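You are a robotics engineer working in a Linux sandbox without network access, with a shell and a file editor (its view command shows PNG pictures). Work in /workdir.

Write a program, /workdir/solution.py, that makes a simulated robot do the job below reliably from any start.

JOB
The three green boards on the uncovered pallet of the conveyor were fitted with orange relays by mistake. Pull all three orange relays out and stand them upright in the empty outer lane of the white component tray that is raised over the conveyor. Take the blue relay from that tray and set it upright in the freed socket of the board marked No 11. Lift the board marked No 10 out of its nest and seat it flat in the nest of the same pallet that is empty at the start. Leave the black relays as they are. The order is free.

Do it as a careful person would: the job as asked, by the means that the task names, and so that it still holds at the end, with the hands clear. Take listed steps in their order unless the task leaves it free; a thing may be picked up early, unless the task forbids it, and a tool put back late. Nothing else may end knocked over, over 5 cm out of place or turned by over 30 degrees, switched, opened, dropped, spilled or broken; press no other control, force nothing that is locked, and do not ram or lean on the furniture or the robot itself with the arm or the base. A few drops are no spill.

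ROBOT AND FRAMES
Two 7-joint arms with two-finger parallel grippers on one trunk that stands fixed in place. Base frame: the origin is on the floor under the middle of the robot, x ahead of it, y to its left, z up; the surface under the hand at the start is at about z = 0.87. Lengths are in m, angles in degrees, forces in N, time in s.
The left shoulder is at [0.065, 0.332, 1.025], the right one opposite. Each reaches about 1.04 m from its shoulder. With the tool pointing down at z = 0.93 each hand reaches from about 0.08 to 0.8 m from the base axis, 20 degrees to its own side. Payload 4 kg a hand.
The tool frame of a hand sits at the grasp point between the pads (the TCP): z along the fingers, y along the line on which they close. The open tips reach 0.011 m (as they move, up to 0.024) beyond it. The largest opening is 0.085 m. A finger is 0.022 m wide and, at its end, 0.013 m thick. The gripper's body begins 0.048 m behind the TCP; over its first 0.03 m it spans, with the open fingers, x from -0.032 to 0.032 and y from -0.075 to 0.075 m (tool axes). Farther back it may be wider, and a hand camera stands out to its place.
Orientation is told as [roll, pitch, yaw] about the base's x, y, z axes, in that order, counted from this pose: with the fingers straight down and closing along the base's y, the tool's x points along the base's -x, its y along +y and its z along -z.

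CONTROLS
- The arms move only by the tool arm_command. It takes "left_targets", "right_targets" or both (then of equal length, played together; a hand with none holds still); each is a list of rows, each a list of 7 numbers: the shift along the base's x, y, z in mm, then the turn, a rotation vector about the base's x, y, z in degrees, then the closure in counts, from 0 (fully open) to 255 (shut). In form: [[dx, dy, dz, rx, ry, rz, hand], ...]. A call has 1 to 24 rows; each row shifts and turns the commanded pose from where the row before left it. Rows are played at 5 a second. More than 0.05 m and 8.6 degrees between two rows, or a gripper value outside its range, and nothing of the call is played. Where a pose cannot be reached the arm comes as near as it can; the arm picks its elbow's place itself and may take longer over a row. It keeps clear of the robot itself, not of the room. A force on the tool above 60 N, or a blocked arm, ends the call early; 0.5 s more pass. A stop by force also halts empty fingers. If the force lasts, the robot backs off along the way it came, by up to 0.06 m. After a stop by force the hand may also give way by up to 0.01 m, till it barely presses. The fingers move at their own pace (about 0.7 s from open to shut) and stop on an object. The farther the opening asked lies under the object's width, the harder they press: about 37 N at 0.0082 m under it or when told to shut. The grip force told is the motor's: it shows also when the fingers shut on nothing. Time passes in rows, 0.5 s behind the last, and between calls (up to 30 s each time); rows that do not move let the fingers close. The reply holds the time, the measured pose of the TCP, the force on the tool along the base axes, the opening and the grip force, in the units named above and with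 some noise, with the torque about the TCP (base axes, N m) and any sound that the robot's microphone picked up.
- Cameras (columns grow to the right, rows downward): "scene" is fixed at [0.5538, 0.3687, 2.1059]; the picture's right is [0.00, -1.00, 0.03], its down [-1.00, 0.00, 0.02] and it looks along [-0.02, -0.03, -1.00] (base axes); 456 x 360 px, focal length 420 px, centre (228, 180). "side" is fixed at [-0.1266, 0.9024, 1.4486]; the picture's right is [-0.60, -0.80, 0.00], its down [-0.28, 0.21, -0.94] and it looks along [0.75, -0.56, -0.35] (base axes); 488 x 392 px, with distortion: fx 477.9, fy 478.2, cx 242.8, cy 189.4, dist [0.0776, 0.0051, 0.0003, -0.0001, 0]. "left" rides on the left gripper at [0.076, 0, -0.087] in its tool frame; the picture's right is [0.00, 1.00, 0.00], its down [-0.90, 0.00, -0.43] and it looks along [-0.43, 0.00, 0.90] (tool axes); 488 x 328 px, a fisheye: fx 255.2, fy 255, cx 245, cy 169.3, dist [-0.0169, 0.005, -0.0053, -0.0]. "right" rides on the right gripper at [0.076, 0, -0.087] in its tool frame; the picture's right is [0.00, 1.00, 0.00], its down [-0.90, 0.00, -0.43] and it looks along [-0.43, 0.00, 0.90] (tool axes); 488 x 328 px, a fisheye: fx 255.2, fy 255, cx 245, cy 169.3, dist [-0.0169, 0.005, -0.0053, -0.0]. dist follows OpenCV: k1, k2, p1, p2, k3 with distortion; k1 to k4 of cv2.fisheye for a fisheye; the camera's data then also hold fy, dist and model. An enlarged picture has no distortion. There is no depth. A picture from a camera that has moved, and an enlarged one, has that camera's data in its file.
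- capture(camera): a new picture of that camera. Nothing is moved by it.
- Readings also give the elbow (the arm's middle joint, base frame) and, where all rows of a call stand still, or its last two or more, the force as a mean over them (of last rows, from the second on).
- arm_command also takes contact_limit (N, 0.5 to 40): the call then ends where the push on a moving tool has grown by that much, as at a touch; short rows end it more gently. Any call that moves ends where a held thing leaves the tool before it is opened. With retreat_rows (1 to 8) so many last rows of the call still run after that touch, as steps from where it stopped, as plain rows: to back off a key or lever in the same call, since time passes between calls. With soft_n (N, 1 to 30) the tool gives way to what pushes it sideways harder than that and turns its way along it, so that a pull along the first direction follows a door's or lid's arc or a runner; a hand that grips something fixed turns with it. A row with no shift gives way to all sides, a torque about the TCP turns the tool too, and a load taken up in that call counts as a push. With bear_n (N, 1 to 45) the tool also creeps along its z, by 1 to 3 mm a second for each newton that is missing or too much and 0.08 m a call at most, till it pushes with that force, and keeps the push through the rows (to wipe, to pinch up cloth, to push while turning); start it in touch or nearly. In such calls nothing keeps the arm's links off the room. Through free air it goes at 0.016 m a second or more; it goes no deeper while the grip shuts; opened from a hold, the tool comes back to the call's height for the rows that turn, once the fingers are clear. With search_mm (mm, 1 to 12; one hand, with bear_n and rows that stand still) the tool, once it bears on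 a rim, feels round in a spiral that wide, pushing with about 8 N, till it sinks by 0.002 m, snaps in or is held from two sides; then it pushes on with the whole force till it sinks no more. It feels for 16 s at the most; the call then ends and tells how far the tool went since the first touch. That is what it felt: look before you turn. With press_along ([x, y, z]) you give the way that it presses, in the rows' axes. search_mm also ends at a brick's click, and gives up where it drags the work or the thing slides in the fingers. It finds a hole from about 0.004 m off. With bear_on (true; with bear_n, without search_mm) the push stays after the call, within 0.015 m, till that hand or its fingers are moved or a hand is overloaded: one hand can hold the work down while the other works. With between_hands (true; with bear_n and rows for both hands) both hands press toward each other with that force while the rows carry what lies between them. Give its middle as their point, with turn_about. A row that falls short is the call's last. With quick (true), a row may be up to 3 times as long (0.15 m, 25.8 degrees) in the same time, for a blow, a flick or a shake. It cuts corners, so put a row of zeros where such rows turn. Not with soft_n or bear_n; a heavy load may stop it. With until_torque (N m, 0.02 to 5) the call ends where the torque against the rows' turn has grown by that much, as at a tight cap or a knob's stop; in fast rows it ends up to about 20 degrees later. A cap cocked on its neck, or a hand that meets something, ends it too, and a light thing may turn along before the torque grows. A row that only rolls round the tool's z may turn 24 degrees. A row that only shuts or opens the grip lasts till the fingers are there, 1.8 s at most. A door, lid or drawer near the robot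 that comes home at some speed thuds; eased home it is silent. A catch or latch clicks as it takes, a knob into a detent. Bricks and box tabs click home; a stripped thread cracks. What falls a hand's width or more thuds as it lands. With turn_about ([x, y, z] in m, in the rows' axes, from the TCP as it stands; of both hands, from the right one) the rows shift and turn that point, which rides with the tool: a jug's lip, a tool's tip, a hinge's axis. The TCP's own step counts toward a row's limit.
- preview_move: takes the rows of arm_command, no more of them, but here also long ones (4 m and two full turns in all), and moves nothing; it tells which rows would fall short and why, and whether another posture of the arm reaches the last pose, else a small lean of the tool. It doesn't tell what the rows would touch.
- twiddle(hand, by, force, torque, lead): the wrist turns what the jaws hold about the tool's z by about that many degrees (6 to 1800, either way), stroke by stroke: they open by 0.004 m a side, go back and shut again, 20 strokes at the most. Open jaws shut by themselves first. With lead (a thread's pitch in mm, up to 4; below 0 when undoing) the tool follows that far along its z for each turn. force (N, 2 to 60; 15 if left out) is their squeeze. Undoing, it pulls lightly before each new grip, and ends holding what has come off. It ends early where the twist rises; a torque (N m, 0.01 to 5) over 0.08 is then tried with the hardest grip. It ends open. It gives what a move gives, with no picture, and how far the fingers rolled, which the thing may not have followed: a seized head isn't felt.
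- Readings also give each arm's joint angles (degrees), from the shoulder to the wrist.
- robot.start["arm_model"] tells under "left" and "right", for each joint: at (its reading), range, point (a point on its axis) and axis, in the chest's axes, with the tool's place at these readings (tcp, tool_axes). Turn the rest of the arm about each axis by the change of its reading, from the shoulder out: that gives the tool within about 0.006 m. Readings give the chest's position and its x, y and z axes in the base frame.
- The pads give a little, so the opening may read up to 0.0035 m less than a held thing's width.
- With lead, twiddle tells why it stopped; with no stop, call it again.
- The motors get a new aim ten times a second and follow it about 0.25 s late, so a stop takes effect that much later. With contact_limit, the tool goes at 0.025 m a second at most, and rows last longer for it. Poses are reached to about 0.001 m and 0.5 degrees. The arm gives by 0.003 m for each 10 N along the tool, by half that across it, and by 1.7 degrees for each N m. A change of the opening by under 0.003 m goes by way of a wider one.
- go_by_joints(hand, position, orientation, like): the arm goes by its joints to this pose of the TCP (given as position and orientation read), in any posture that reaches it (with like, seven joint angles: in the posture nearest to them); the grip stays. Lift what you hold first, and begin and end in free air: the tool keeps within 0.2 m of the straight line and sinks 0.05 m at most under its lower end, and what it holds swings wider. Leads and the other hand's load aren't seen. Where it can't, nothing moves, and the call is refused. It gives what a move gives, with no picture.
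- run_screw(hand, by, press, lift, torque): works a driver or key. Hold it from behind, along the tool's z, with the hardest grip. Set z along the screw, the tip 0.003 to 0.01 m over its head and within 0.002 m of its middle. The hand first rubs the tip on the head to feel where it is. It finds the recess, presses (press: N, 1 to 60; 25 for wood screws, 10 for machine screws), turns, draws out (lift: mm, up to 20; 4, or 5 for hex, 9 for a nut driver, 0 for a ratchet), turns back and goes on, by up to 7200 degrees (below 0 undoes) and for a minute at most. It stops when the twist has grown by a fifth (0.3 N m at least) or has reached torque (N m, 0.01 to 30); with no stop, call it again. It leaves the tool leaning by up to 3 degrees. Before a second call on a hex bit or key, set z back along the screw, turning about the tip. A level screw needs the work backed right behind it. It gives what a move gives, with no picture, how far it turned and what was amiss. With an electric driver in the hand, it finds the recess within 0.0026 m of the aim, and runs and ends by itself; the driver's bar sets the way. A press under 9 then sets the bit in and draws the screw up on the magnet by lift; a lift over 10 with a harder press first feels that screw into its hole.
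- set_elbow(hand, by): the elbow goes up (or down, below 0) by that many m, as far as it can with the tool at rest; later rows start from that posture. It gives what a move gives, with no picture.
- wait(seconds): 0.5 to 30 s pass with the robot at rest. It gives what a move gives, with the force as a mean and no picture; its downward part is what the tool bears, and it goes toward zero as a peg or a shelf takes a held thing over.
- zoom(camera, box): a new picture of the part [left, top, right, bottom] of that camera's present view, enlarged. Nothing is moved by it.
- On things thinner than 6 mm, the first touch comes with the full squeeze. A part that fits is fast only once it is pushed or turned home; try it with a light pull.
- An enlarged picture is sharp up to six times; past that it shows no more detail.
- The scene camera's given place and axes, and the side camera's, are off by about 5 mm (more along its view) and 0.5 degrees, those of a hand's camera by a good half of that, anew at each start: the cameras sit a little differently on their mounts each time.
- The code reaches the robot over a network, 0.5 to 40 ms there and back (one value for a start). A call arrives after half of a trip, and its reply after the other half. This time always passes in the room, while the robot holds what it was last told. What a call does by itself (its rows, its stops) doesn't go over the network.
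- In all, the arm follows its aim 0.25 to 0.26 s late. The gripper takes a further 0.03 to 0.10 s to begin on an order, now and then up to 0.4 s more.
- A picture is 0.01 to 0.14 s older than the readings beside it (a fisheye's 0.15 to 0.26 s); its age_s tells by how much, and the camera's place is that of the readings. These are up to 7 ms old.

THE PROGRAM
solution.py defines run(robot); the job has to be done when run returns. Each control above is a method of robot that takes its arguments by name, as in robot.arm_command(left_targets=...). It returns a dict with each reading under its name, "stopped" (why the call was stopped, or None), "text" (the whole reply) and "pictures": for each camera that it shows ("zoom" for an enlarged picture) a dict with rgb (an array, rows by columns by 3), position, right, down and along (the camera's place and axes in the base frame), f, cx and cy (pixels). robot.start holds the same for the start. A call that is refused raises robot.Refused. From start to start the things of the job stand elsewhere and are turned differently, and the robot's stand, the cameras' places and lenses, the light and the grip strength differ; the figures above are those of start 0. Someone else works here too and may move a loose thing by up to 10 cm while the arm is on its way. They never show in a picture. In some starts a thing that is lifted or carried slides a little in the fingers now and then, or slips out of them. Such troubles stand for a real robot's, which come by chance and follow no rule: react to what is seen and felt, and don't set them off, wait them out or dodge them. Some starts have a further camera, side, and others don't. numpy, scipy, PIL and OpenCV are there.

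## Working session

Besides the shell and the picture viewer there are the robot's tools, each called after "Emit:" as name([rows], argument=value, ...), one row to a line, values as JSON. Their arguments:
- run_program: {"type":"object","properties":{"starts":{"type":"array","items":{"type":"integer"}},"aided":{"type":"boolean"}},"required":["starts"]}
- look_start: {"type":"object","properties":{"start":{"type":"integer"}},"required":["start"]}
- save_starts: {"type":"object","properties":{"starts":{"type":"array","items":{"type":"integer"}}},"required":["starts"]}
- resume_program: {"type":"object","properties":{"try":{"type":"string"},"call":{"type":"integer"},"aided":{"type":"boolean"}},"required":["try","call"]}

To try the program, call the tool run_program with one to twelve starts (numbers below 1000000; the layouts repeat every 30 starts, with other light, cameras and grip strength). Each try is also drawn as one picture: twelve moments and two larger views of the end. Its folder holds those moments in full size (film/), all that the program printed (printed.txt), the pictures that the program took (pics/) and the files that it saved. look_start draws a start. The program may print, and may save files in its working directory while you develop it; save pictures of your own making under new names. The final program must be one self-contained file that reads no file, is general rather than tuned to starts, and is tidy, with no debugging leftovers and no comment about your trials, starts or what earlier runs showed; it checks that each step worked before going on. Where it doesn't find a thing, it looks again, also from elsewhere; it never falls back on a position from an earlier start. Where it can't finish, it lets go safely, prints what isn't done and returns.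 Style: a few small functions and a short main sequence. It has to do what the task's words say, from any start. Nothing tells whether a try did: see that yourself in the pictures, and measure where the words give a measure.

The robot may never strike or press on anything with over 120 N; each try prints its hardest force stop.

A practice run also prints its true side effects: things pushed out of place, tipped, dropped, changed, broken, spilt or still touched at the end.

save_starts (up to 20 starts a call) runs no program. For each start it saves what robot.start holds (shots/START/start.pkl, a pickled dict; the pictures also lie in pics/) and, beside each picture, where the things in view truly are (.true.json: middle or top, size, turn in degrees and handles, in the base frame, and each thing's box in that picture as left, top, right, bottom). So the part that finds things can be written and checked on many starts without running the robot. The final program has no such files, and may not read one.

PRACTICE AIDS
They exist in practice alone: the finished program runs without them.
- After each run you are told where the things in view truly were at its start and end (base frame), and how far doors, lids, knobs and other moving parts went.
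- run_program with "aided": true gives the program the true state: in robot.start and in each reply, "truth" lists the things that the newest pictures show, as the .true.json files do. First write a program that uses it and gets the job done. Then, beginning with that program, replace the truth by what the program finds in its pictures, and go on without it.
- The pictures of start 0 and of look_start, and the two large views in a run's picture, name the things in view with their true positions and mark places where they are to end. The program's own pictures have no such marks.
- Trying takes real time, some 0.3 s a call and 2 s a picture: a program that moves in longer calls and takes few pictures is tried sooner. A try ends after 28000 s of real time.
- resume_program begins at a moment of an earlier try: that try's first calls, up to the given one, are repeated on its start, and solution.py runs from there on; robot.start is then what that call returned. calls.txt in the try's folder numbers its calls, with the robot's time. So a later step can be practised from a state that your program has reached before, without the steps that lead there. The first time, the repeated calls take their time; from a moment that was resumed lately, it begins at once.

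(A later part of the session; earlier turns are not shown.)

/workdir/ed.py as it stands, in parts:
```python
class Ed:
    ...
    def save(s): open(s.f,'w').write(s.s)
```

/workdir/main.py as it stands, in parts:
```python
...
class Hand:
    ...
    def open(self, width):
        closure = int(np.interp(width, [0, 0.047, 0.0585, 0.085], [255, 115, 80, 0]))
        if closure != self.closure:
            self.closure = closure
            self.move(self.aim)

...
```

Emit:
run_program(starts=[110,111,112,113,114,115,116,117,118,119])

```text
start 110: the program ran to its end; ended at 276 s after 281 calls; force stops 0; side effects: none; picture: runs/022_start110/film.png
truly, at the start (base frame, m): relay middle [0.524, 0.35, 0.948], turned -90.0 degrees; third lane of the cell component tray top [0.631, 0.659, 1.064], turned -90.0 degrees; relay middle [0.674, 0.35, 0.948], turned -90.0 degrees; relay middle [0.524, 0.163, 0.948], turned -90.0 degrees; relay middle [0.551, 0.771, 1.079], turned -90.0 degrees; relay socket of board No 11 top [0.674, 0.35, 0.933], turned -90.0 degrees; circuit board middle [0.522, 0.111, 0.941], turned -90.0 degrees; back right nest of pallet 3 top [0.672, 0.111, 0.931], turned -90.0 degrees; main switch middle [0.295, -0.285, 0.79], turned to 90.0 degrees (shut 0.0, open 90.0); emergency stop cover middle [0.291, 0.294, 0.903], turned to -0.0 degrees (shut 0.0, open 135.0); conveyor emergency stop middle [0.292, 0.294, 0.897], slid to 0.0 (shut 0.0, open 0.007); conveyor direction switch middle [0.292, 0.373, 0.885], turned to 0.0 degrees (shut -45.0, open 45.0); conveyor key switch middle [0.292, 0.337, 0.885], turned to 0.0 degrees (shut 0.0, open 90.0); conveyor start button middle [0.292, 0.41, 0.875], slid to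 -0.0 (shut 0.0, open 0.004); conveyor stop button middle [0.292, 0.448, 0.875], slid to -0.0 (shut 0.0, open 0.004); circuit board middle [0.522, 0.298, 0.941], turned -90.0 degrees
truly, at the end (base frame, m): relay middle [0.531, 0.657, 1.079], turned -90.0 degrees; third lane of the cell component tray top [0.631, 0.659, 1.064], turned -90.0 degrees; relay middle [0.668, 0.657, 1.079], turned -90.0 degrees; relay middle [0.6, 0.657, 1.079], turned -90.0 degrees; relay middle [0.675, 0.348, 0.948], turned -90.0 degrees; relay socket of board No 11 top [0.675, 0.349, 0.933], turned -90.0 degrees; circuit board middle [0.674, 0.112, 0.941], turned -90.0 degrees; back right nest of pallet 3 top [0.673, 0.111, 0.931], turned -90.0 degrees; cell component tray middle [0.631, 0.751, 1.071], turned -90.0 degrees; circuit board middle [0.522, 0.652, 0.941], turned -90.0 degrees; main switch middle [0.295, -0.285, 0.79], turned to 90.0 degrees (shut 0.0, open 90.0); relay middle [0.501, 0.834, 1.079], turned -91.0 degrees; relay middle [0.552, 0.834, 1.079], turned -90.0 degrees; circuit board middle [0.672, 0.652, 0.941], turned -90.0 degrees; circuit board middle [0.523, 0.298, 0.941], turned -90.0 degrees; relay middle [0.603, 0.834, 1.079], turned -90.0 degrees
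truly, parts that move: main switch turns from 0 (shut) to 90 (open) degrees: 90 at the start, 90 to 90 on the way, 90 at the end; emergency stop cover turns from 0 (shut) to 135 (open) degrees: -0 at the start, -0 to -0 on the way, -0 at the end; conveyor emergency stop slides from 0 (shut) to 7 (open) mm: 0 at the start, 0 to 0 on the way, 0 at the end; conveyor direction switch turns from -45 (shut) to 45 (open) degrees: 0 at the start, 0 to 0 on the way, 0 at the end; conveyor key switch turns from 0 (shut) to 90 (open) degrees: 0 at the start, 0 to 0 on the way, 0 at the end; conveyor start button slides from 0 (shut) to 4 (open) mm: -0 at the start, -0 to -0 on the way, -0 at the end; conveyor stop button slides from 0 (shut) to 4 (open) mm: -0 at the start, -0 to -0 on the way, -0 at the end
Setback: stopped in row 4 (left hand): the held thing left the tool; the commanded pose is now the measured one

start 111: the program ran to its end; ended at 256 s after 248 calls; force stops 0; side effects: none; picture: runs/022_start111/film.png
truly, at the start (base frame, m): relay middle [0.524, 0.35, 0.948], turned -90.0 degrees; third lane of the cell component tray top [0.631, 0.68, 1.064], turned -90.0 degrees; relay middle [0.674, 0.35, 0.948], turned -90.0 degrees; relay middle [0.524, 0.163, 0.948], turned -90.0 degrees; relay middle [0.551, 0.792, 1.079], turned -90.0 degrees; relay socket of board No 11 top [0.674, 0.35, 0.933], turned -90.0 degrees; circuit board middle [0.522, 0.111, 0.941], turned -90.0 degrees; back right nest of pallet 3 top [0.672, 0.111, 0.931], turned -90.0 degrees; main switch middle [0.295, -0.285, 0.79], turned to 90.0 degrees (shut 0.0, open 90.0); emergency stop cover middle [0.291, 0.294, 0.903], turned to -0.0 degrees (shut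 0.0, open 135.0); conveyor emergency stop middle [0.292, 0.294, 0.897], slid to 0.0 (shut 0.0, open 0.007); conveyor direction switch middle [0.292, 0.373, 0.885], turned to 0.0 degrees (shut -45.0, open 45.0); conveyor key switch middle [0.292, 0.337, 0.885], turned to 0.0 degrees (shut 0.0, open 90.0); conveyor start button middle [0.292, 0.41, 0.875], slid to -0.0 (shut 0.0, open 0.004); conveyor stop button middle [0.292, 0.448, 0.875], slid to -0.0 (shut 0.0, open 0.004); circuit board middle [0.522, 0.298, 0.941], turned -90.0 degrees
truly, at the end (base frame, m): relay middle [0.527, 0.679, 1.079], turned -90.0 degrees; third lane of the cell component tray top [0.631, 0.68, 1.064], turned -90.0 degrees; relay middle [0.665, 0.679, 1.079], turned -90.0 degrees; relay middle [0.594, 0.678, 1.079], turned -90.0 degrees; relay middle [0.675, 0.35, 0.948], turned -90.0 degrees; relay socket of board No 11 top [0.674, 0.35, 0.933], turned -90.0 degrees; circuit board middle [0.672, 0.111, 0.941], turned -90.0 degrees; back right nest of pallet 3 top [0.673, 0.111, 0.931], turned -90.0 degrees; circuit board middle [0.522, 0.652, 0.941], turned -90.0 degrees; circuit board middle [0.523, 0.299, 0.941], turned -90.0 degrees; cell component tray middle [0.631, 0.772, 1.071], turned -90.0 degrees; main switch middle [0.295, -0.285, 0.79], turned to 90.0 degrees (shut 0.0, open 90.0); circuit board middle [0.672, 0.652, 0.941], turned -90.0 degrees; circuit board middle [0.673, 0.298, 0.941], turned -90.0 degrees; relay middle [0.501, 0.855, 1.079], turned -91.0 degrees; relay middle [0.552, 0.855, 1.079], turned -90.0 degrees
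truly, parts that move: main switch turns from 0 (shut) to 90 (open) degrees: 90 at the start, 90 to 90 on the way, 90 at the end; emergency stop cover turns from 0 (shut) to 135 (open) degrees: -0 at the start, -0 to -0 on the way, -0 at the end; conveyor emergency stop slides from 0 (shut) to 7 (open) mm: 0 at the start, 0 to 0 on the way, 0 at the end; conveyor direction switch turns from -45 (shut) to 45 (open) degrees: 0 at the start, 0 to 0 on the way, 0 at the end; conveyor key switch turns from 0 (shut) to 90 (open) degrees: 0 at the start, 0 to 0 on the way, 0 at the end; conveyor start button slides from 0 (shut) to 4 (open) mm: -0 at the start, -0 to -0 on the way, -0 at the end; conveyor stop button slides from 0 (shut) to 4 (open) mm: -0 at the start, -0 to -0 on the way, -0 at the end

start 112: the program ran to its end; ended at 290 s after 279 calls; force stops 0; side effects: none; picture: runs/022_start112/film.png
truly, at the start (base frame, m): relay middle [0.524, 0.35, 0.948], turned -90.0 degrees; third lane of the cell component tray top [0.631, 0.653, 1.064], turned -90.0 degrees; relay middle [0.674, 0.35, 0.948], turned -90.0 degrees; relay middle [0.524, 0.163, 0.948], turned -90.0 degrees; relay middle [0.551, 0.765, 1.079], turned -90.0 degrees; relay socket of board No 11 top [0.674, 0.35, 0.933], turned -90.0 degrees; circuit board middle [0.522, 0.111, 0.941], turned -90.0 degrees; back right nest of pallet 3 top [0.672, 0.111, 0.931], turned -90.0 degrees; main switch middle [0.295, -0.285, 0.79], turned to 90.0 degrees (shut 0.0, open 90.0); emergency stop cover middle [0.291, 0.294, 0.903], turned to -0.0 degrees (shut 0.0, open 135.0); conveyor emergency stop middle [0.292, 0.294, 0.897], slid to 0.0 (shut 0.0, open 0.007);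 conveyor direction switch middle [0.292, 0.373, 0.885], turned to 0.0 degrees (shut -45.0, open 45.0); conveyor key switch middle [0.292, 0.337, 0.885], turned to 0.0 degrees (shut 0.0, open 90.0); conveyor start button middle [0.292, 0.41, 0.875], slid to -0.0 (shut 0.0, open 0.004); conveyor stop button middle [0.292, 0.448, 0.875], slid to -0.0 (shut 0.0, open 0.004); circuit board middle [0.522, 0.298, 0.941], turned -90.0 degrees
truly, at the end (base frame, m): relay middle [0.531, 0.651, 1.079], turned -90.0 degrees; third lane of the cell component tray top [0.631, 0.653, 1.064], turned -90.0 degrees; relay middle [0.671, 0.652, 1.079], turned -90.0 degrees; relay middle [0.601, 0.651, 1.079], turned -90.0 degrees; relay middle [0.674, 0.351, 0.948], turned -90.0 degrees; relay socket of board No 11 top [0.674, 0.35, 0.933], turned -90.0 degrees; circuit board middle [0.672, 0.111, 0.941], turned -90.0 degrees; back right nest of pallet 3 top [0.673, 0.111, 0.931], turned -90.0 degrees; cell component tray middle [0.631, 0.745, 1.071], turned -90.0 degrees; circuit board middle [0.522, 0.652, 0.941], turned -90.0 degrees; relay middle [0.501, 0.828, 1.079], turned -91.0 degrees; relay middle [0.552, 0.828, 1.079], turned -90.0 degrees; main switch middle [0.295, -0.285, 0.79], turned to 90.0 degrees (shut 0.0, open 90.0); circuit board middle [0.672, 0.652, 0.941], turned -90.0 degrees; relay middle [0.603, 0.828, 1.079], turned -90.0 degrees; circuit board middle [0.523, 0.297, 0.941], turned -90.0 degrees
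truly, parts that move: main switch turns from 0 (shut) to 90 (open) degrees: 90 at the start, 90 to 90 on the way, 90 at the end; emergency stop cover turns from 0 (shut) to 135 (open) degrees: -0 at the start, -0 to -0 on the way, -0 at the end; conveyor emergency stop slides from 0 (shut) to 7 (open) mm: 0 at the start, 0 to 0 on the way, 0 at the end; conveyor direction switch turns from -45 (shut) to 45 (open) degrees: 0 at the start, 0 to 0 on the way, 0 at the end; conveyor key switch turns from 0 (shut) to 90 (open) degrees: 0 at the start, 0 to 0 on the way, 0 at the end; conveyor start button slides from 0 (shut) to 4 (open) mm: -0 at the start, -0 to -0 on the way, -0 at the end; conveyor stop button slides from 0 (shut) to 4 (open) mm: -0 at the start, -0 to -0 on the way, -0 at the end
Setback: it slid in the fingers

start 113: the program ran to its end; ended at 249 s after 235 calls; force stops 0; side effects: none; picture: runs/022_start113/film.png
truly, at the start (base frame, m): relay middle [0.474, 0.3, 0.948], turned -90.0 degrees; third lane of the cell component tray top [0.581, 0.627, 1.064], turned -90.0 degrees; relay middle [0.624, 0.3, 0.948], turned -90.0 degrees; relay middle [0.474, 0.113, 0.948], turned -90.0 degrees; relay middle [0.501, 0.739, 1.079], turned -90.0 degrees; relay socket of board No 11 top [0.624, 0.3, 0.933], turned -90.0 degrees; circuit board middle [0.472, 0.061, 0.941], turned -90.0 degrees; back right nest of pallet 3 top [0.622, 0.061, 0.931], turned -90.0 degrees; main switch middle [0.245, -0.335, 0.79], turned to 90.0 degrees (shut 0.0, open 90.0); emergency stop cover middle [0.241, 0.244, 0.903], turned to -0.0 degrees (shut 0.0, open 135.0); conveyor direction switch middle [0.242, 0.323, 0.885], turned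 to 0.0 degrees (shut -45.0, open 45.0); conveyor emergency stop middle [0.242, 0.244, 0.897], slid to 0.0 (shut 0.0, open 0.007); conveyor key switch middle [0.242, 0.287, 0.885], turned to 0.0 degrees (shut 0.0, open 90.0); circuit board middle [0.472, 0.248, 0.941], turned -90.0 degrees; conveyor start button middle [0.242, 0.36, 0.875], slid to -0.0 (shut 0.0, open 0.004); conveyor stop button middle [0.242, 0.398, 0.875], slid to -0.0 (shut 0.0, open 0.004)
truly, at the end (base frame, m): relay middle [0.48, 0.626, 1.079], turned -90.0 degrees; third lane of the cell component tray top [0.581, 0.627, 1.064], turned -90.0 degrees; relay middle [0.621, 0.626, 1.079], turned -90.0 degrees; relay middle [0.551, 0.626, 1.079], turned -90.0 degrees; relay middle [0.625, 0.3, 0.948], turned -90.0 degrees; relay socket of board No 11 top [0.625, 0.3, 0.933], turned -90.0 degrees; circuit board middle [0.623, 0.062, 0.941], turned -90.0 degrees; back right nest of pallet 3 top [0.623, 0.061, 0.931], turned -90.0 degrees; circuit board middle [0.472, 0.602, 0.941], turned -90.0 degrees; cell component tray middle [0.581, 0.719, 1.071], turned -90.0 degrees; circuit board middle [0.472, 0.248, 0.941], turned -90.0 degrees; main switch middle [0.245, -0.335, 0.79], turned to 90.0 degrees (shut 0.0, open 90.0); circuit board middle [0.622, 0.602, 0.941], turned -90.0 degrees; relay middle [0.451, 0.802, 1.079], turned -91.0 degrees; circuit board middle [0.623, 0.248, 0.941], turned -90.0 degrees; relay middle [0.502, 0.802, 1.079], turned -90.0 degrees
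truly, parts that move: main switch turns from 0 (shut) to 90 (open) degrees: 90 at the start, 90 to 90 on the way, 90 at the end; emergency stop cover turns from 0 (shut) to 135 (open) degrees: -0 at the start, -0 to -0 on the way, -0 at the end; conveyor direction switch turns from -45 (shut) to 45 (open) degrees: 0 at the start, 0 to 0 on the way, 0 at the end; conveyor emergency stop slides from 0 (shut) to 7 (open) mm: 0 at the start, 0 to 0 on the way, 0 at the end; conveyor key switch turns from 0 (shut) to 90 (open) degrees: 0 at the start, 0 to 0 on the way, 0 at the end; conveyor start button slides from 0 (shut) to 4 (open) mm: -0 at the start, -0 to -0 on the way, -0 at the end; conveyor stop button slides from 0 (shut) to 4 (open) mm: -0 at the start, -0 to -0 on the way, -0 at the end

start 114: the program ran to its end; ended at 255 s after 240 calls; force stops 0; side effects: none; picture: runs/022_start114/film.png
truly, at the start (base frame, m): relay middle [0.524, 0.35, 0.948], turned -90.0 degrees; third lane of the cell component tray top [0.631, 0.652, 1.064], turned -90.0 degrees; relay middle [0.674, 0.35, 0.948], turned -90.0 degrees; relay middle [0.524, 0.163, 0.948], turned -90.0 degrees; relay middle [0.551, 0.764, 1.079], turned -90.0 degrees; relay socket of board No 11 top [0.674, 0.35, 0.933], turned -90.0 degrees; circuit board middle [0.522, 0.111, 0.941], turned -90.0 degrees; back right nest of pallet 3 top [0.672, 0.111, 0.931], turned -90.0 degrees; main switch middle [0.295, -0.285, 0.79], turned to 90.0 degrees (shut 0.0, open 90.0); emergency stop cover middle [0.291, 0.294, 0.903], turned to -0.0 degrees (shut 0.0, open 135.0); conveyor emergency stop middle [0.292, 0.294, 0.897], slid to 0.0 (shut 0.0, open 0.007);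 conveyor direction switch middle [0.292, 0.373, 0.885], turned to 0.0 degrees (shut -45.0, open 45.0); conveyor key switch middle [0.292, 0.337, 0.885], turned to 0.0 degrees (shut 0.0, open 90.0); conveyor start button middle [0.292, 0.41, 0.875], slid to -0.0 (shut 0.0, open 0.004); conveyor stop button middle [0.292, 0.448, 0.875], slid to -0.0 (shut 0.0, open 0.004); circuit board middle [0.522, 0.298, 0.941], turned -90.0 degrees
truly, at the end (base frame, m): relay middle [0.525, 0.65, 1.079], turned -90.0 degrees; third lane of the cell component tray top [0.631, 0.652, 1.064], turned -90.0 degrees; relay middle [0.665, 0.65, 1.079], turned -90.0 degrees; relay middle [0.595, 0.649, 1.079], turned -90.0 degrees; relay middle [0.674, 0.35, 0.948], turned -90.0 degrees; relay socket of board No 11 top [0.675, 0.35, 0.933], turned -90.0 degrees; circuit board middle [0.673, 0.111, 0.941], turned -90.0 degrees; back right nest of pallet 3 top [0.673, 0.111, 0.931], turned -90.0 degrees; cell component tray middle [0.631, 0.744, 1.071], turned -90.0 degrees; circuit board middle [0.522, 0.652, 0.941], turned -90.0 degrees; circuit board middle [0.523, 0.298, 0.941], turned -90.0 degrees; main switch middle [0.295, -0.285, 0.79], turned to 90.0 degrees (shut 0.0, open 90.0); relay middle [0.501, 0.827, 1.079], turned -91.0 degrees; relay middle [0.552, 0.827, 1.079], turned -90.0 degrees; circuit board middle [0.672, 0.652, 0.941], turned -90.0 degrees; relay middle [0.603, 0.827, 1.079], turned -90.0 degrees
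truly, parts that move: main switch turns from 0 (shut) to 90 (open) degrees: 90 at the start, 90 to 90 on the way, 90 at the end; emergency stop cover turns from 0 (shut) to 135 (open) degrees: -0 at the start, -0 to -0 on the way, -0 at the end; conveyor emergency stop slides from 0 (shut) to 7 (open) mm: 0 at the start, 0 to 0 on the way, 0 at the end; conveyor direction switch turns from -45 (shut) to 45 (open) degrees: 0 at the start, 0 to 0 on the way, 0 at the end; conveyor key switch turns from 0 (shut) to 90 (open) degrees: 0 at the start, 0 to 0 on the way, 0 at the end; conveyor start button slides from 0 (shut) to 4 (open) mm: -0 at the start, -0 to -0 on the way, -0 at the end; conveyor stop button slides from 0 (shut) to 4 (open) mm: -0 at the start, -0 to -0 on the way, -0 at the end

start 115: the program ran to its end; ended at 323 s after 321 calls; force stops 0; side effects: none; picture: runs/022_start115/film.png
truly, at the start (base frame, m): relay middle [0.524, 0.35, 0.948], turned -90.0 degrees; third lane of the cell component tray top [0.631, 0.68, 1.064], turned -90.0 degrees; relay middle [0.674, 0.35, 0.948], turned -90.0 degrees; relay middle [0.524, 0.163, 0.948], turned -90.0 degrees; relay middle [0.551, 0.792, 1.079], turned -90.0 degrees; relay socket of board No 11 top [0.674, 0.35, 0.933], turned -90.0 degrees; circuit board middle [0.522, 0.111, 0.941], turned -90.0 degrees; back right nest of pallet 3 top [0.672, 0.111, 0.931], turned -90.0 degrees; main switch middle [0.295, -0.285, 0.79], turned to 90.0 degrees (shut 0.0, open 90.0); emergency stop cover middle [0.291, 0.294, 0.903], turned to -0.0 degrees (shut 0.0, open 135.0); conveyor emergency stop middle [0.292, 0.294, 0.897], slid to 0.0 (shut 0.0, open 0.007);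 conveyor key switch middle [0.292, 0.337, 0.885], turned to 0.0 degrees (shut 0.0, open 90.0); conveyor direction switch middle [0.292, 0.373, 0.885], turned to 0.0 degrees (shut -45.0, open 45.0); conveyor start button middle [0.292, 0.41, 0.875], slid to -0.0 (shut 0.0, open 0.004); conveyor stop button middle [0.292, 0.448, 0.875], slid to -0.0 (shut 0.0, open 0.004); circuit board middle [0.522, 0.298, 0.941], turned -90.0 degrees
truly, at the end (base frame, m): relay middle [0.531, 0.678, 1.079], turned -90.0 degrees; third lane of the cell component tray top [0.631, 0.68, 1.064], turned -90.0 degrees; relay middle [0.728, 0.697, 1.079], turned -91.0 degrees; relay middle [0.6, 0.678, 1.079], turned -90.0 degrees; relay middle [0.675, 0.35, 0.948], turned -90.0 degrees; relay socket of board No 11 top [0.675, 0.35, 0.933], turned -90.0 degrees; circuit board middle [0.673, 0.112, 0.941], turned -90.0 degrees; back right nest of pallet 3 top [0.673, 0.111, 0.931], turned -90.0 degrees; circuit board middle [0.522, 0.652, 0.941], turned -90.0 degrees; circuit board middle [0.522, 0.298, 0.941], turned -90.0 degrees; cell component tray middle [0.631, 0.772, 1.071], turned -90.0 degrees; main switch middle [0.295, -0.285, 0.79], turned to 90.0 degrees (shut 0.0, open 90.0); circuit board middle [0.672, 0.652, 0.941], turned -90.0 degrees; relay middle [0.501, 0.855, 1.079], turned -91.0 degrees; circuit board middle [0.673, 0.298, 0.941], turned -90.0 degrees; relay middle [0.552, 0.855, 1.079], turned -90.0 degrees
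truly, parts that move: main switch turns from 0 (shut) to 90 (open) degrees: 90 at the start, 90 to 90 on the way, 90 at the end; emergency stop cover turns from 0 (shut) to 135 (open) degrees: -0 at the start, -0 to -0 on the way, -0 at the end; conveyor emergency stop slides from 0 (shut) to 7 (open) mm: 0 at the start, 0 to 0 on the way, 0 at the end; conveyor key switch turns from 0 (shut) to 90 (open) degrees: 0 at the start, 0 to 0 on the way, 0 at the end; conveyor direction switch turns from -45 (shut) to 45 (open) degrees: 0 at the start, 0 to 0 on the way, 0 at the end; conveyor start button slides from 0 (shut) to 4 (open) mm: -0 at the start, -0 to -0 on the way, -0 at the end; conveyor stop button slides from 0 (shut) to 4 (open) mm: -0 at the start, -0 to -0 on the way, -0 at the end

start 116: the program ran to its end; ended at 259 s after 248 calls; force stops 0; side effects: none; picture: runs/022_start116/film.png
truly, at the start (base frame, m): relay middle [0.524, 0.35, 0.948], turned -90.0 degrees; third lane of the cell component tray top [0.631, 0.653, 1.064], turned -90.0 degrees; relay middle [0.674, 0.35, 0.948], turned -90.0 degrees; relay middle [0.524, 0.163, 0.948], turned -90.0 degrees; relay middle [0.551, 0.765, 1.079], turned -90.0 degrees; relay socket of board No 11 top [0.674, 0.35, 0.933], turned -90.0 degrees; circuit board middle [0.522, 0.111, 0.941], turned -90.0 degrees; back right nest of pallet 3 top [0.672, 0.111, 0.931], turned -90.0 degrees; emergency stop cover middle [0.291, 0.294, 0.903], turned to -0.0 degrees (shut 0.0, open 135.0); main switch middle [0.295, -0.285, 0.79], turned to 90.0 degrees (shut 0.0, open 90.0); conveyor emergency stop middle [0.292, 0.294, 0.897], slid to 0.0 (shut 0.0, open 0.007);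 conveyor key switch middle [0.292, 0.337, 0.885], turned to 0.0 degrees (shut 0.0, open 90.0); conveyor direction switch middle [0.292, 0.373, 0.885], turned to 0.0 degrees (shut -45.0, open 45.0); circuit board middle [0.522, 0.298, 0.941], turned -90.0 degrees; conveyor start button middle [0.292, 0.41, 0.875], slid to -0.0 (shut 0.0, open 0.004); conveyor stop button middle [0.292, 0.448, 0.875], slid to -0.0 (shut 0.0, open 0.004)
truly, at the end (base frame, m): relay middle [0.525, 0.652, 1.079], turned -90.0 degrees; third lane of the cell component tray top [0.631, 0.653, 1.064], turned -90.0 degrees; relay middle [0.665, 0.651, 1.079], turned -90.0 degrees; relay middle [0.595, 0.651, 1.079], turned -90.0 degrees; relay middle [0.674, 0.35, 0.948], turned -90.0 degrees; relay socket of board No 11 top [0.675, 0.35, 0.933], turned -90.0 degrees; circuit board middle [0.673, 0.112, 0.941], turned -90.0 degrees; back right nest of pallet 3 top [0.673, 0.111, 0.931], turned -90.0 degrees; circuit board middle [0.522, 0.652, 0.941], turned -90.0 degrees; cell component tray middle [0.631, 0.745, 1.071], turned -90.0 degrees; circuit board middle [0.522, 0.298, 0.941], turned -90.0 degrees; main switch middle [0.295, -0.285, 0.79], turned to 90.0 degrees (shut 0.0, open 90.0); relay middle [0.501, 0.828, 1.079], turned -91.0 degrees; circuit board middle [0.672, 0.652, 0.941], turned -90.0 degrees; relay middle [0.552, 0.828, 1.079], turned -90.0 degrees; relay middle [0.603, 0.828, 1.079], turned -90.0 degrees
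truly, parts that move: emergency stop cover turns from 0 (shut) to 135 (open) degrees: -0 at the start, -0 to -0 on the way, -0 at the end; main switch turns from 0 (shut) to 90 (open) degrees: 90 at the start, 90 to 90 on the way, 90 at the end; conveyor emergency stop slides from 0 (shut) to 7 (open) mm: 0 at the start, 0 to 0 on the way, 0 at the end; conveyor key switch turns from 0 (shut) to 90 (open) degrees: 0 at the start, 0 to 0 on the way, 0 at the end; conveyor direction switch turns from -45 (shut) to 45 (open) degrees: 0 at the start, 0 to 0 on the way, 0 at the end; conveyor start button slides from 0 (shut) to 4 (open) mm: -0 at the start, -0 to -0 on the way, -0 at the end; conveyor stop button slides from 0 (shut) to 4 (open) mm: -0 at the start, -0 to -0 on the way, -0 at the end

start 117: the program ran to its end; ended at 242 s after 241 calls; force stops 0; side effects: none; picture: runs/022_start117/film.png
truly, at the start (base frame, m): relay middle [0.474, 0.3, 0.948], turned -90.0 degrees; third lane of the cell component tray top [0.581, 0.627, 1.064], turned -90.0 degrees; relay middle [0.624, 0.3, 0.948], turned -90.0 degrees; relay middle [0.474, 0.113, 0.948], turned -90.0 degrees; relay middle [0.501, 0.739, 1.079], turned -90.0 degrees; relay socket of board No 11 top [0.624, 0.3, 0.933], turned -90.0 degrees; circuit board middle [0.472, 0.061, 0.941], turned -90.0 degrees; back right nest of pallet 3 top [0.622, 0.061, 0.931], turned -90.0 degrees; main switch middle [0.245, -0.335, 0.79], turned to 90.0 degrees (shut 0.0, open 90.0); emergency stop cover middle [0.241, 0.244, 0.903], turned to -0.0 degrees (shut 0.0, open 135.0); conveyor direction switch middle [0.242, 0.323, 0.885], turned to 0.0 degrees (shut -45.0, open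 45.0); conveyor emergency stop middle [0.242, 0.244, 0.897], slid to 0.0 (shut 0.0, open 0.007); conveyor key switch middle [0.242, 0.287, 0.885], turned to 0.0 degrees (shut 0.0, open 90.0); conveyor start button middle [0.242, 0.36, 0.875], slid to -0.0 (shut 0.0, open 0.004); conveyor stop button middle [0.242, 0.398, 0.875], slid to -0.0 (shut 0.0, open 0.004); circuit board middle [0.472, 0.248, 0.941], turned -90.0 degrees
truly, at the end (base frame, m): relay middle [0.48, 0.624, 1.079], turned -90.0 degrees; third lane of the cell component tray top [0.581, 0.627, 1.064], turned -90.0 degrees; relay middle [0.621, 0.625, 1.079], turned -90.0 degrees; relay middle [0.551, 0.625, 1.079], turned -90.0 degrees; relay middle [0.625, 0.299, 0.948], turned -90.0 degrees; relay socket of board No 11 top [0.625, 0.299, 0.933], turned -90.0 degrees; circuit board middle [0.623, 0.061, 0.941], turned -90.0 degrees; back right nest of pallet 3 top [0.623, 0.061, 0.931], turned -90.0 degrees; circuit board middle [0.472, 0.602, 0.941], turned -90.0 degrees; cell component tray middle [0.581, 0.719, 1.071], turned -90.0 degrees; circuit board middle [0.472, 0.248, 0.941], turned -90.0 degrees; circuit board middle [0.622, 0.602, 0.941], turned -90.0 degrees; main switch middle [0.245, -0.335, 0.79], turned to 90.0 degrees (shut 0.0, open 90.0); circuit board middle [0.623, 0.247, 0.941], turned -90.0 degrees; relay middle [0.451, 0.802, 1.079], turned -91.0 degrees; relay middle [0.502, 0.802, 1.079], turned -90.0 degrees
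truly, parts that move: main switch turns from 0 (shut) to 90 (open) degrees: 90 at the start, 90 to 90 on the way, 90 at the end; emergency stop cover turns from 0 (shut) to 135 (open) degrees: -0 at the start, -0 to -0 on the way, -0 at the end; conveyor direction switch turns from -45 (shut) to 45 (open) degrees: 0 at the start, 0 to 0 on the way, 0 at the end; conveyor emergency stop slides from 0 (shut) to 7 (open) mm: 0 at the start, 0 to 0 on the way, 0 at the end; conveyor key switch turns from 0 (shut) to 90 (open) degrees: 0 at the start, 0 to 0 on the way, 0 at the end; conveyor start button slides from 0 (shut) to 4 (open) mm: -0 at the start, -0 to -0 on the way, -0 at the end; conveyor stop button slides from 0 (shut) to 4 (open) mm: -0 at the start, -0 to -0 on the way, -0 at the end

start 118: the program ran to its end; ended at 382 s after 383 calls; force stops 0; side effects: none; picture: runs/022_start118/film.png
truly, at the start (base frame, m): relay middle [0.524, 0.35, 0.948], turned -90.0 degrees; third lane of the cell component tray top [0.631, 0.652, 1.064], turned -90.0 degrees; relay middle [0.674, 0.35, 0.948], turned -90.0 degrees; relay middle [0.524, 0.163, 0.948], turned -90.0 degrees; relay middle [0.551, 0.764, 1.079], turned -90.0 degrees; relay socket of board No 11 top [0.674, 0.35, 0.933], turned -90.0 degrees; circuit board middle [0.522, 0.111, 0.941], turned -90.0 degrees; back right nest of pallet 3 top [0.672, 0.111, 0.931], turned -90.0 degrees; main switch middle [0.295, -0.285, 0.79], turned to 90.0 degrees (shut 0.0, open 90.0); emergency stop cover middle [0.291, 0.294, 0.903], turned to -0.0 degrees (shut 0.0, open 135.0); conveyor emergency stop middle [0.292, 0.294, 0.897], slid to 0.0 (shut 0.0, open 0.007);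 conveyor key switch middle [0.292, 0.337, 0.885], turned to 0.0 degrees (shut 0.0, open 90.0); conveyor direction switch middle [0.292, 0.373, 0.885], turned to 0.0 degrees (shut -45.0, open 45.0); conveyor start button middle [0.292, 0.41, 0.875], slid to -0.0 (shut 0.0, open 0.004); conveyor stop button middle [0.292, 0.448, 0.875], slid to -0.0 (shut 0.0, open 0.004); circuit board middle [0.522, 0.298, 0.941], turned -90.0 degrees
truly, at the end (base frame, m): relay middle [0.513, 0.672, 1.079], turned 91.0 degrees; third lane of the cell component tray top [0.631, 0.652, 1.064], turned -90.0 degrees; relay middle [0.672, 0.65, 1.079], turned -90.0 degrees; relay middle [0.601, 0.651, 1.079], turned -90.0 degrees; relay middle [0.675, 0.351, 0.948], turned -90.0 degrees; relay socket of board No 11 top [0.675, 0.351, 0.933], turned -90.0 degrees; circuit board middle [0.672, 0.112, 0.941], turned -90.0 degrees; back right nest of pallet 3 top [0.673, 0.111, 0.931], turned -90.0 degrees; circuit board middle [0.522, 0.652, 0.941], turned -90.0 degrees; circuit board middle [0.523, 0.297, 0.941], turned -90.0 degrees; cell component tray middle [0.631, 0.744, 1.071], turned -90.0 degrees; main switch middle [0.295, -0.285, 0.79], turned to 90.0 degrees (shut 0.0, open 90.0); relay middle [0.501, 0.827, 1.079], turned -91.0 degrees; relay middle [0.552, 0.827, 1.079], turned -90.0 degrees; circuit board middle [0.672, 0.652, 0.941], turned -90.0 degrees; circuit board middle [0.673, 0.299, 0.941], turned -90.0 degrees
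truly, parts that move: main switch turns from 0 (shut) to 90 (open) degrees: 90 at the start, 90 to 90 on the way, 90 at the end; emergency stop cover turns from 0 (shut) to 135 (open) degrees: -0 at the start, -0 to -0 on the way, -0 at the end; conveyor emergency stop slides from 0 (shut) to 7 (open) mm: 0 at the start, 0 to 0 on the way, 0 at the end; conveyor key switch turns from 0 (shut) to 90 (open) degrees: 0 at the start, 0 to 0 on the way, 0 at the end; conveyor direction switch turns from -45 (shut) to 45 (open) degrees: 0 at the start, 0 to 0 on the way, 0 at the end; conveyor start button slides from 0 (shut) to 4 (open) mm: -0 at the start, -0 to -0 on the way, -0 at the end; conveyor stop button slides from 0 (shut) to 4 (open) mm: -0 at the start, -0 to -0 on the way, -0 at the end
Setback: stopped in row 8 (left hand): the held thing left the tool; the commanded pose is now the measured one
Setback: stopped in row 6 (left hand): the held thing left the tool; the commanded pose is now the measured one

start 119: the program ran to its end; ended at 246 s after 246 calls; force stops 0; side effects: none; picture: runs/022_start119/film.png
truly, at the start (base frame, m): relay middle [0.524, 0.35, 0.948], turned -90.0 degrees; third lane of the cell component tray top [0.631, 0.652, 1.064], turned -90.0 degrees; relay middle [0.674, 0.35, 0.948], turned -90.0 degrees; relay middle [0.524, 0.163, 0.948], turned -90.0 degrees; relay middle [0.551, 0.764, 1.079], turned -90.0 degrees; relay socket of board No 11 top [0.674, 0.35, 0.933], turned -90.0 degrees; circuit board middle [0.522, 0.111, 0.941], turned -90.0 degrees; back right nest of pallet 3 top [0.672, 0.111, 0.931], turned -90.0 degrees; main switch middle [0.295, -0.285, 0.79], turned to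 90.0 degrees (shut 0.0, open 90.0); emergency stop cover middle [0.291, 0.294, 0.903], turned to -0.0 degrees (shut 0.0, open 135.0); conveyor emergency stop middle [0.292, 0.294, 0.897], slid to 0.0 (shut 0.0, open 0.007); conveyor key switch middle [0.292, 0.337, 0.885], turned to 0.0 degrees (shut 0.0, open 90.0); conveyor direction switch middle [0.292, 0.373, 0.885], turned to 0.0 degrees (shut -45.0, open 45.0); conveyor start button middle [0.292, 0.41, 0.875], slid to -0.0 (shut 0.0, open 0.004); conveyor stop button middle [0.292, 0.448, 0.875], slid to -0.0 (shut 0.0, open 0.004); circuit board middle [0.522, 0.298, 0.941], turned -90.0 degrees
truly, at the end (base frame, m): relay middle [0.533, 0.65, 1.079], turned -90.0 degrees; third lane of the cell component tray top [0.631, 0.652, 1.064], turned -90.0 degrees; relay middle [0.673, 0.65, 1.079], turned -90.0 degrees; relay middle [0.603, 0.65, 1.079], turned -90.0 degrees; relay middle [0.674, 0.35, 0.948], turned -90.0 degrees; relay socket of board No 11 top [0.675, 0.35, 0.933], turned -90.0 degrees; circuit board middle [0.672, 0.112, 0.941], turned -90.0 degrees; back right nest of pallet 3 top [0.673, 0.111, 0.931], turned -90.0 degrees; cell component tray middle [0.631, 0.744, 1.071], turned -90.0 degrees; circuit board middle [0.522, 0.652, 0.941], turned -90.0 degrees; circuit board middle [0.523, 0.297, 0.941], turned -90.0 degrees; main switch middle [0.295, -0.285, 0.79], turned to 90.0 degrees (shut 0.0, open 90.0); relay middle [0.501, 0.827, 1.079], turned -91.0 degrees; relay middle [0.552, 0.827, 1.079], turned -90.0 degrees; circuit board middle [0.672, 0.652, 0.941], turned -90.0 degrees; relay middle [0.603, 0.827, 1.079], turned -90.0 degrees
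truly, parts that move: main switch turns from 0 (shut) to 90 (open) degrees: 90 at the start, 90 to 90 on the way, 90 at the end; emergency stop cover turns from 0 (shut) to 135 (open) degrees: -0 at the start, -0 to -0 on the way, -0 at the end; conveyor emergency stop slides from 0 (shut) to 7 (open) mm: 0 at the start, 0 to 0 on the way, 0 at the end; conveyor key switch turns from 0 (shut) to 90 (open) degrees: 0 at the start, 0 to 0 on the way, 0 at the end; conveyor direction switch turns from -45 (shut) to 45 (open) degrees: 0 at the start, 0 to 0 on the way, 0 at the end; conveyor start button slides from 0 (shut) to 4 (open) mm: -0 at the start, -0 to -0 on the way, -0 at the end; conveyor stop button slides from 0 (shut) to 4 (open) mm: -0 at the start, -0 to -0 on the way, -0 at the end
```

View /workdir/runs/022_start115/film.png

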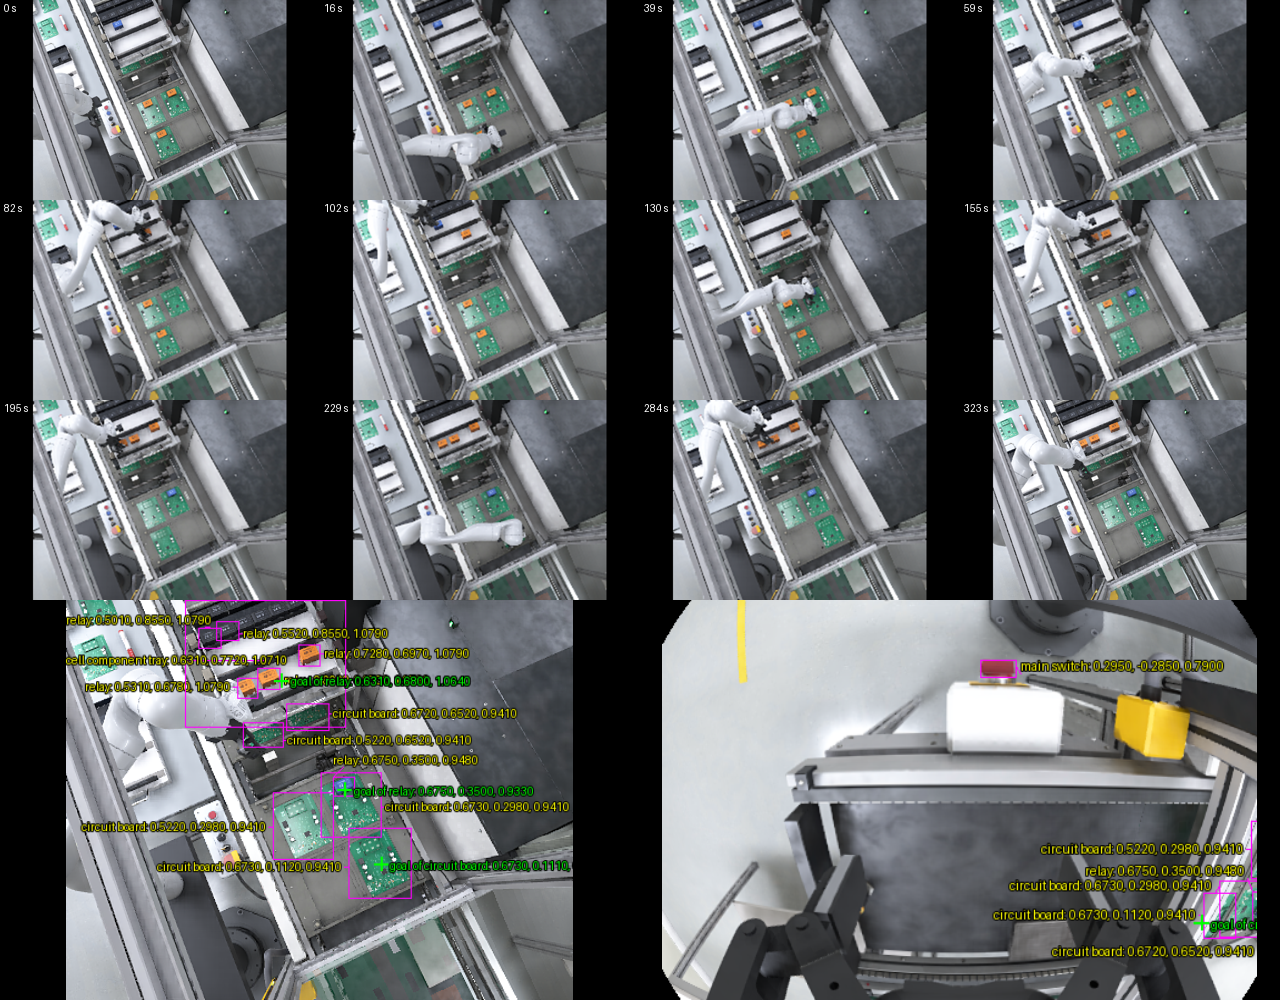

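View /workdir/runs/022_start118/film.png

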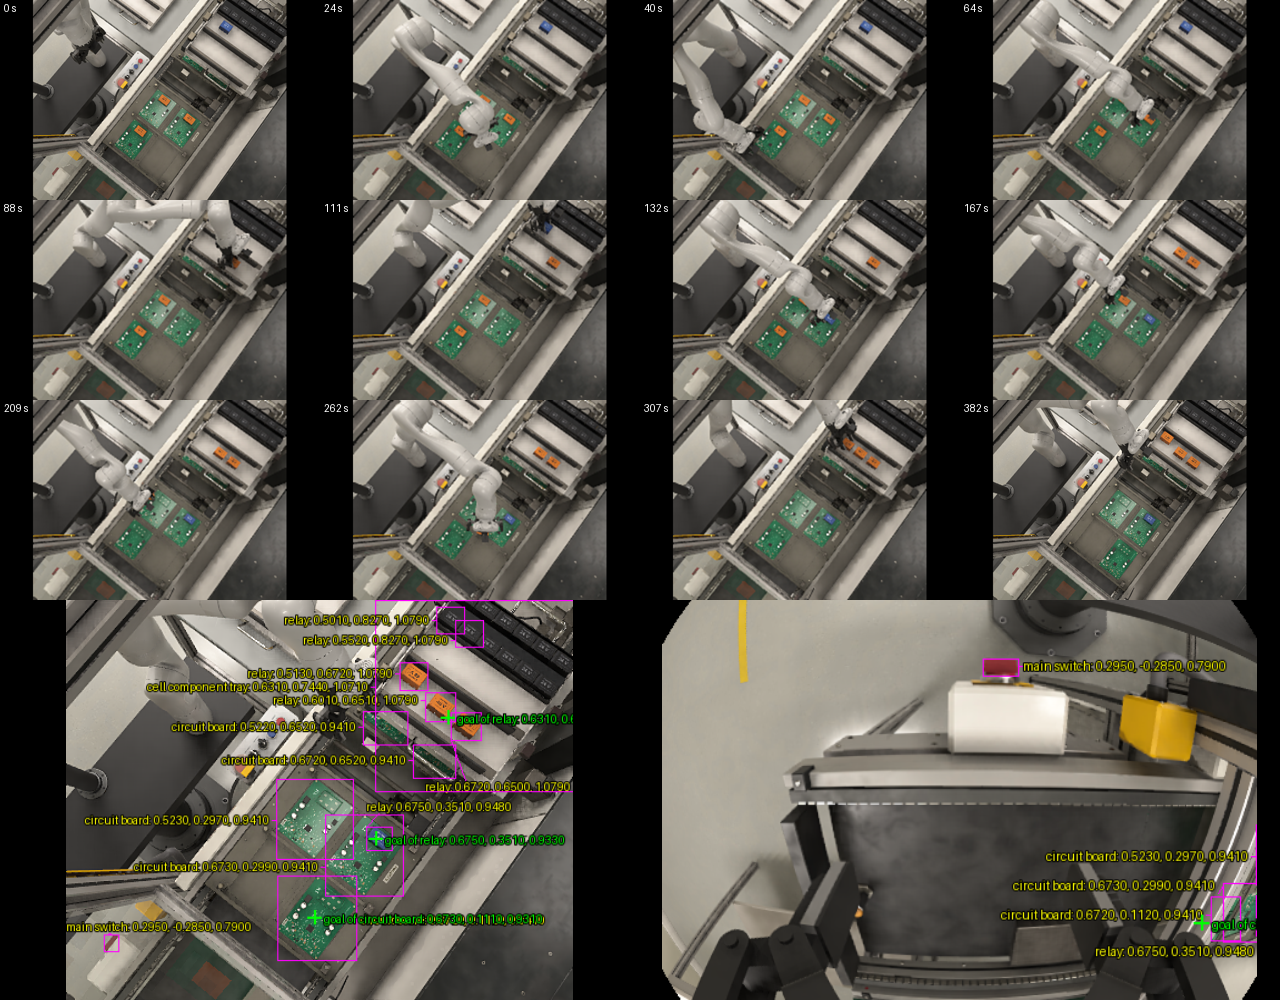

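```bash
cd /workdir && for s in 110 111 112 113 114 115 116 117 118 119; do echo "== $s: $(ls runs/022_start$s/pics/*.png | wc -l) pics; last: $(ls runs/022_start$s/pics/*.png | tail -6 | xargs -n1 basename | tr '\n' ' ')"; cat runs/022_start$s/printed.txt; done; head -20 runs/022_start115/calls.txt; grep -il "thud\|sound" runs/022_start*/calls.txt
```

```text
== 110: 72 pics; last: 303_left.png 305_zoom.png 307_zoom.png 309_zoom.png 312_zoom.png 314_zoom.png 
Setback: stopped in row 4 (left hand): the held thing left the tool; the commanded pose is now the measured one
== 111: 66 pics; last: 266_zoom.png 268_zoom.png 272_zoom.png 274_zoom.png 277_zoom.png 279_zoom.png 
== 112: 75 pics; last: 301_zoom.png 303_zoom.png 305_zoom.png 308_zoom.png 310_zoom.png 313_zoom.png 
Setback: it slid in the fingers
== 113: 63 pics; last: 254_left.png 256_zoom.png 258_zoom.png 260_zoom.png 264_zoom.png 266_zoom.png 
== 114: 67 pics; last: 258_zoom.png 260_zoom.png 263_zoom.png 266_zoom.png 269_zoom.png 271_zoom.png 
== 115: 85 pics; last: 343_zoom.png 346_zoom.png 348_zoom.png 352_zoom.png 354_zoom.png 356_zoom.png 
== 116: 66 pics; last: 267_zoom.png 269_zoom.png 273_zoom.png 275_zoom.png 278_zoom.png 280_zoom.png 
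== 117: 63 pics; last: 260_left.png 262_zoom.png 264_zoom.png 266_zoom.png 268_zoom.png 271_zoom.png 
== 118: 95 pics; last: 409_zoom.png 411_zoom.png 414_zoom.png 416_zoom.png 419_zoom.png 421_zoom.png 
Setback: stopped in row 8 (left hand): the held thing left the tool; the commanded pose is now the measured one
Setback: stopped in row 6 (left hand): the held thing left the tool; the commanded pose is now the measured one
== 119: 64 pics; last: 266_left.png 268_zoom.png 270_zoom.png 272_zoom.png 275_zoom.png 278_zoom.png 
1 0.0 s capture
2 1.5 s arm_command
3 11.0 s go_by_joints
4 12.6 s arm_command
5 13.3 s arm_command
6 13.3 s capture
7 15.4 s arm_command
8 16.1 s arm_command
9 16.1 s capture
10 19.1 s arm_command
11 19.9 s arm_command
12 19.9 s capture
13 21.6 s arm_command
14 23.4 s arm_command
15 24.1 s arm_command
16 24.1 s capture
17 25.9 s arm_command
18 27.6 s arm_command
19 28.4 s arm_command
20 28.4 s capture
```

```bash
cd /workdir && python3 - <<'EOF'
import glob
from PIL import Image, ImageDraw
S=150
starts=range(110,120)
M=Image.new('RGB',(S*8+20,S*5),'black')
for i,s in enumerate(starts):
    fs=sorted(glob.glob(f'runs/022_start{s}/pics/*_zoom.png'))[-4:]
    for j,f in enumerate(fs):
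        im=Image.open(f).convert('RGB').resize((S,S),Image.LANCZOS)
        ImageDraw.Draw(im).text((2,2),f'{s} {f[-12:-9]}',fill='yellow')
        M.paste(im,((i//5)*(4*S+20)+j*S,(i%5)*S))
M.save('v/final10.png')
EOF
```

```text
(no output)
```

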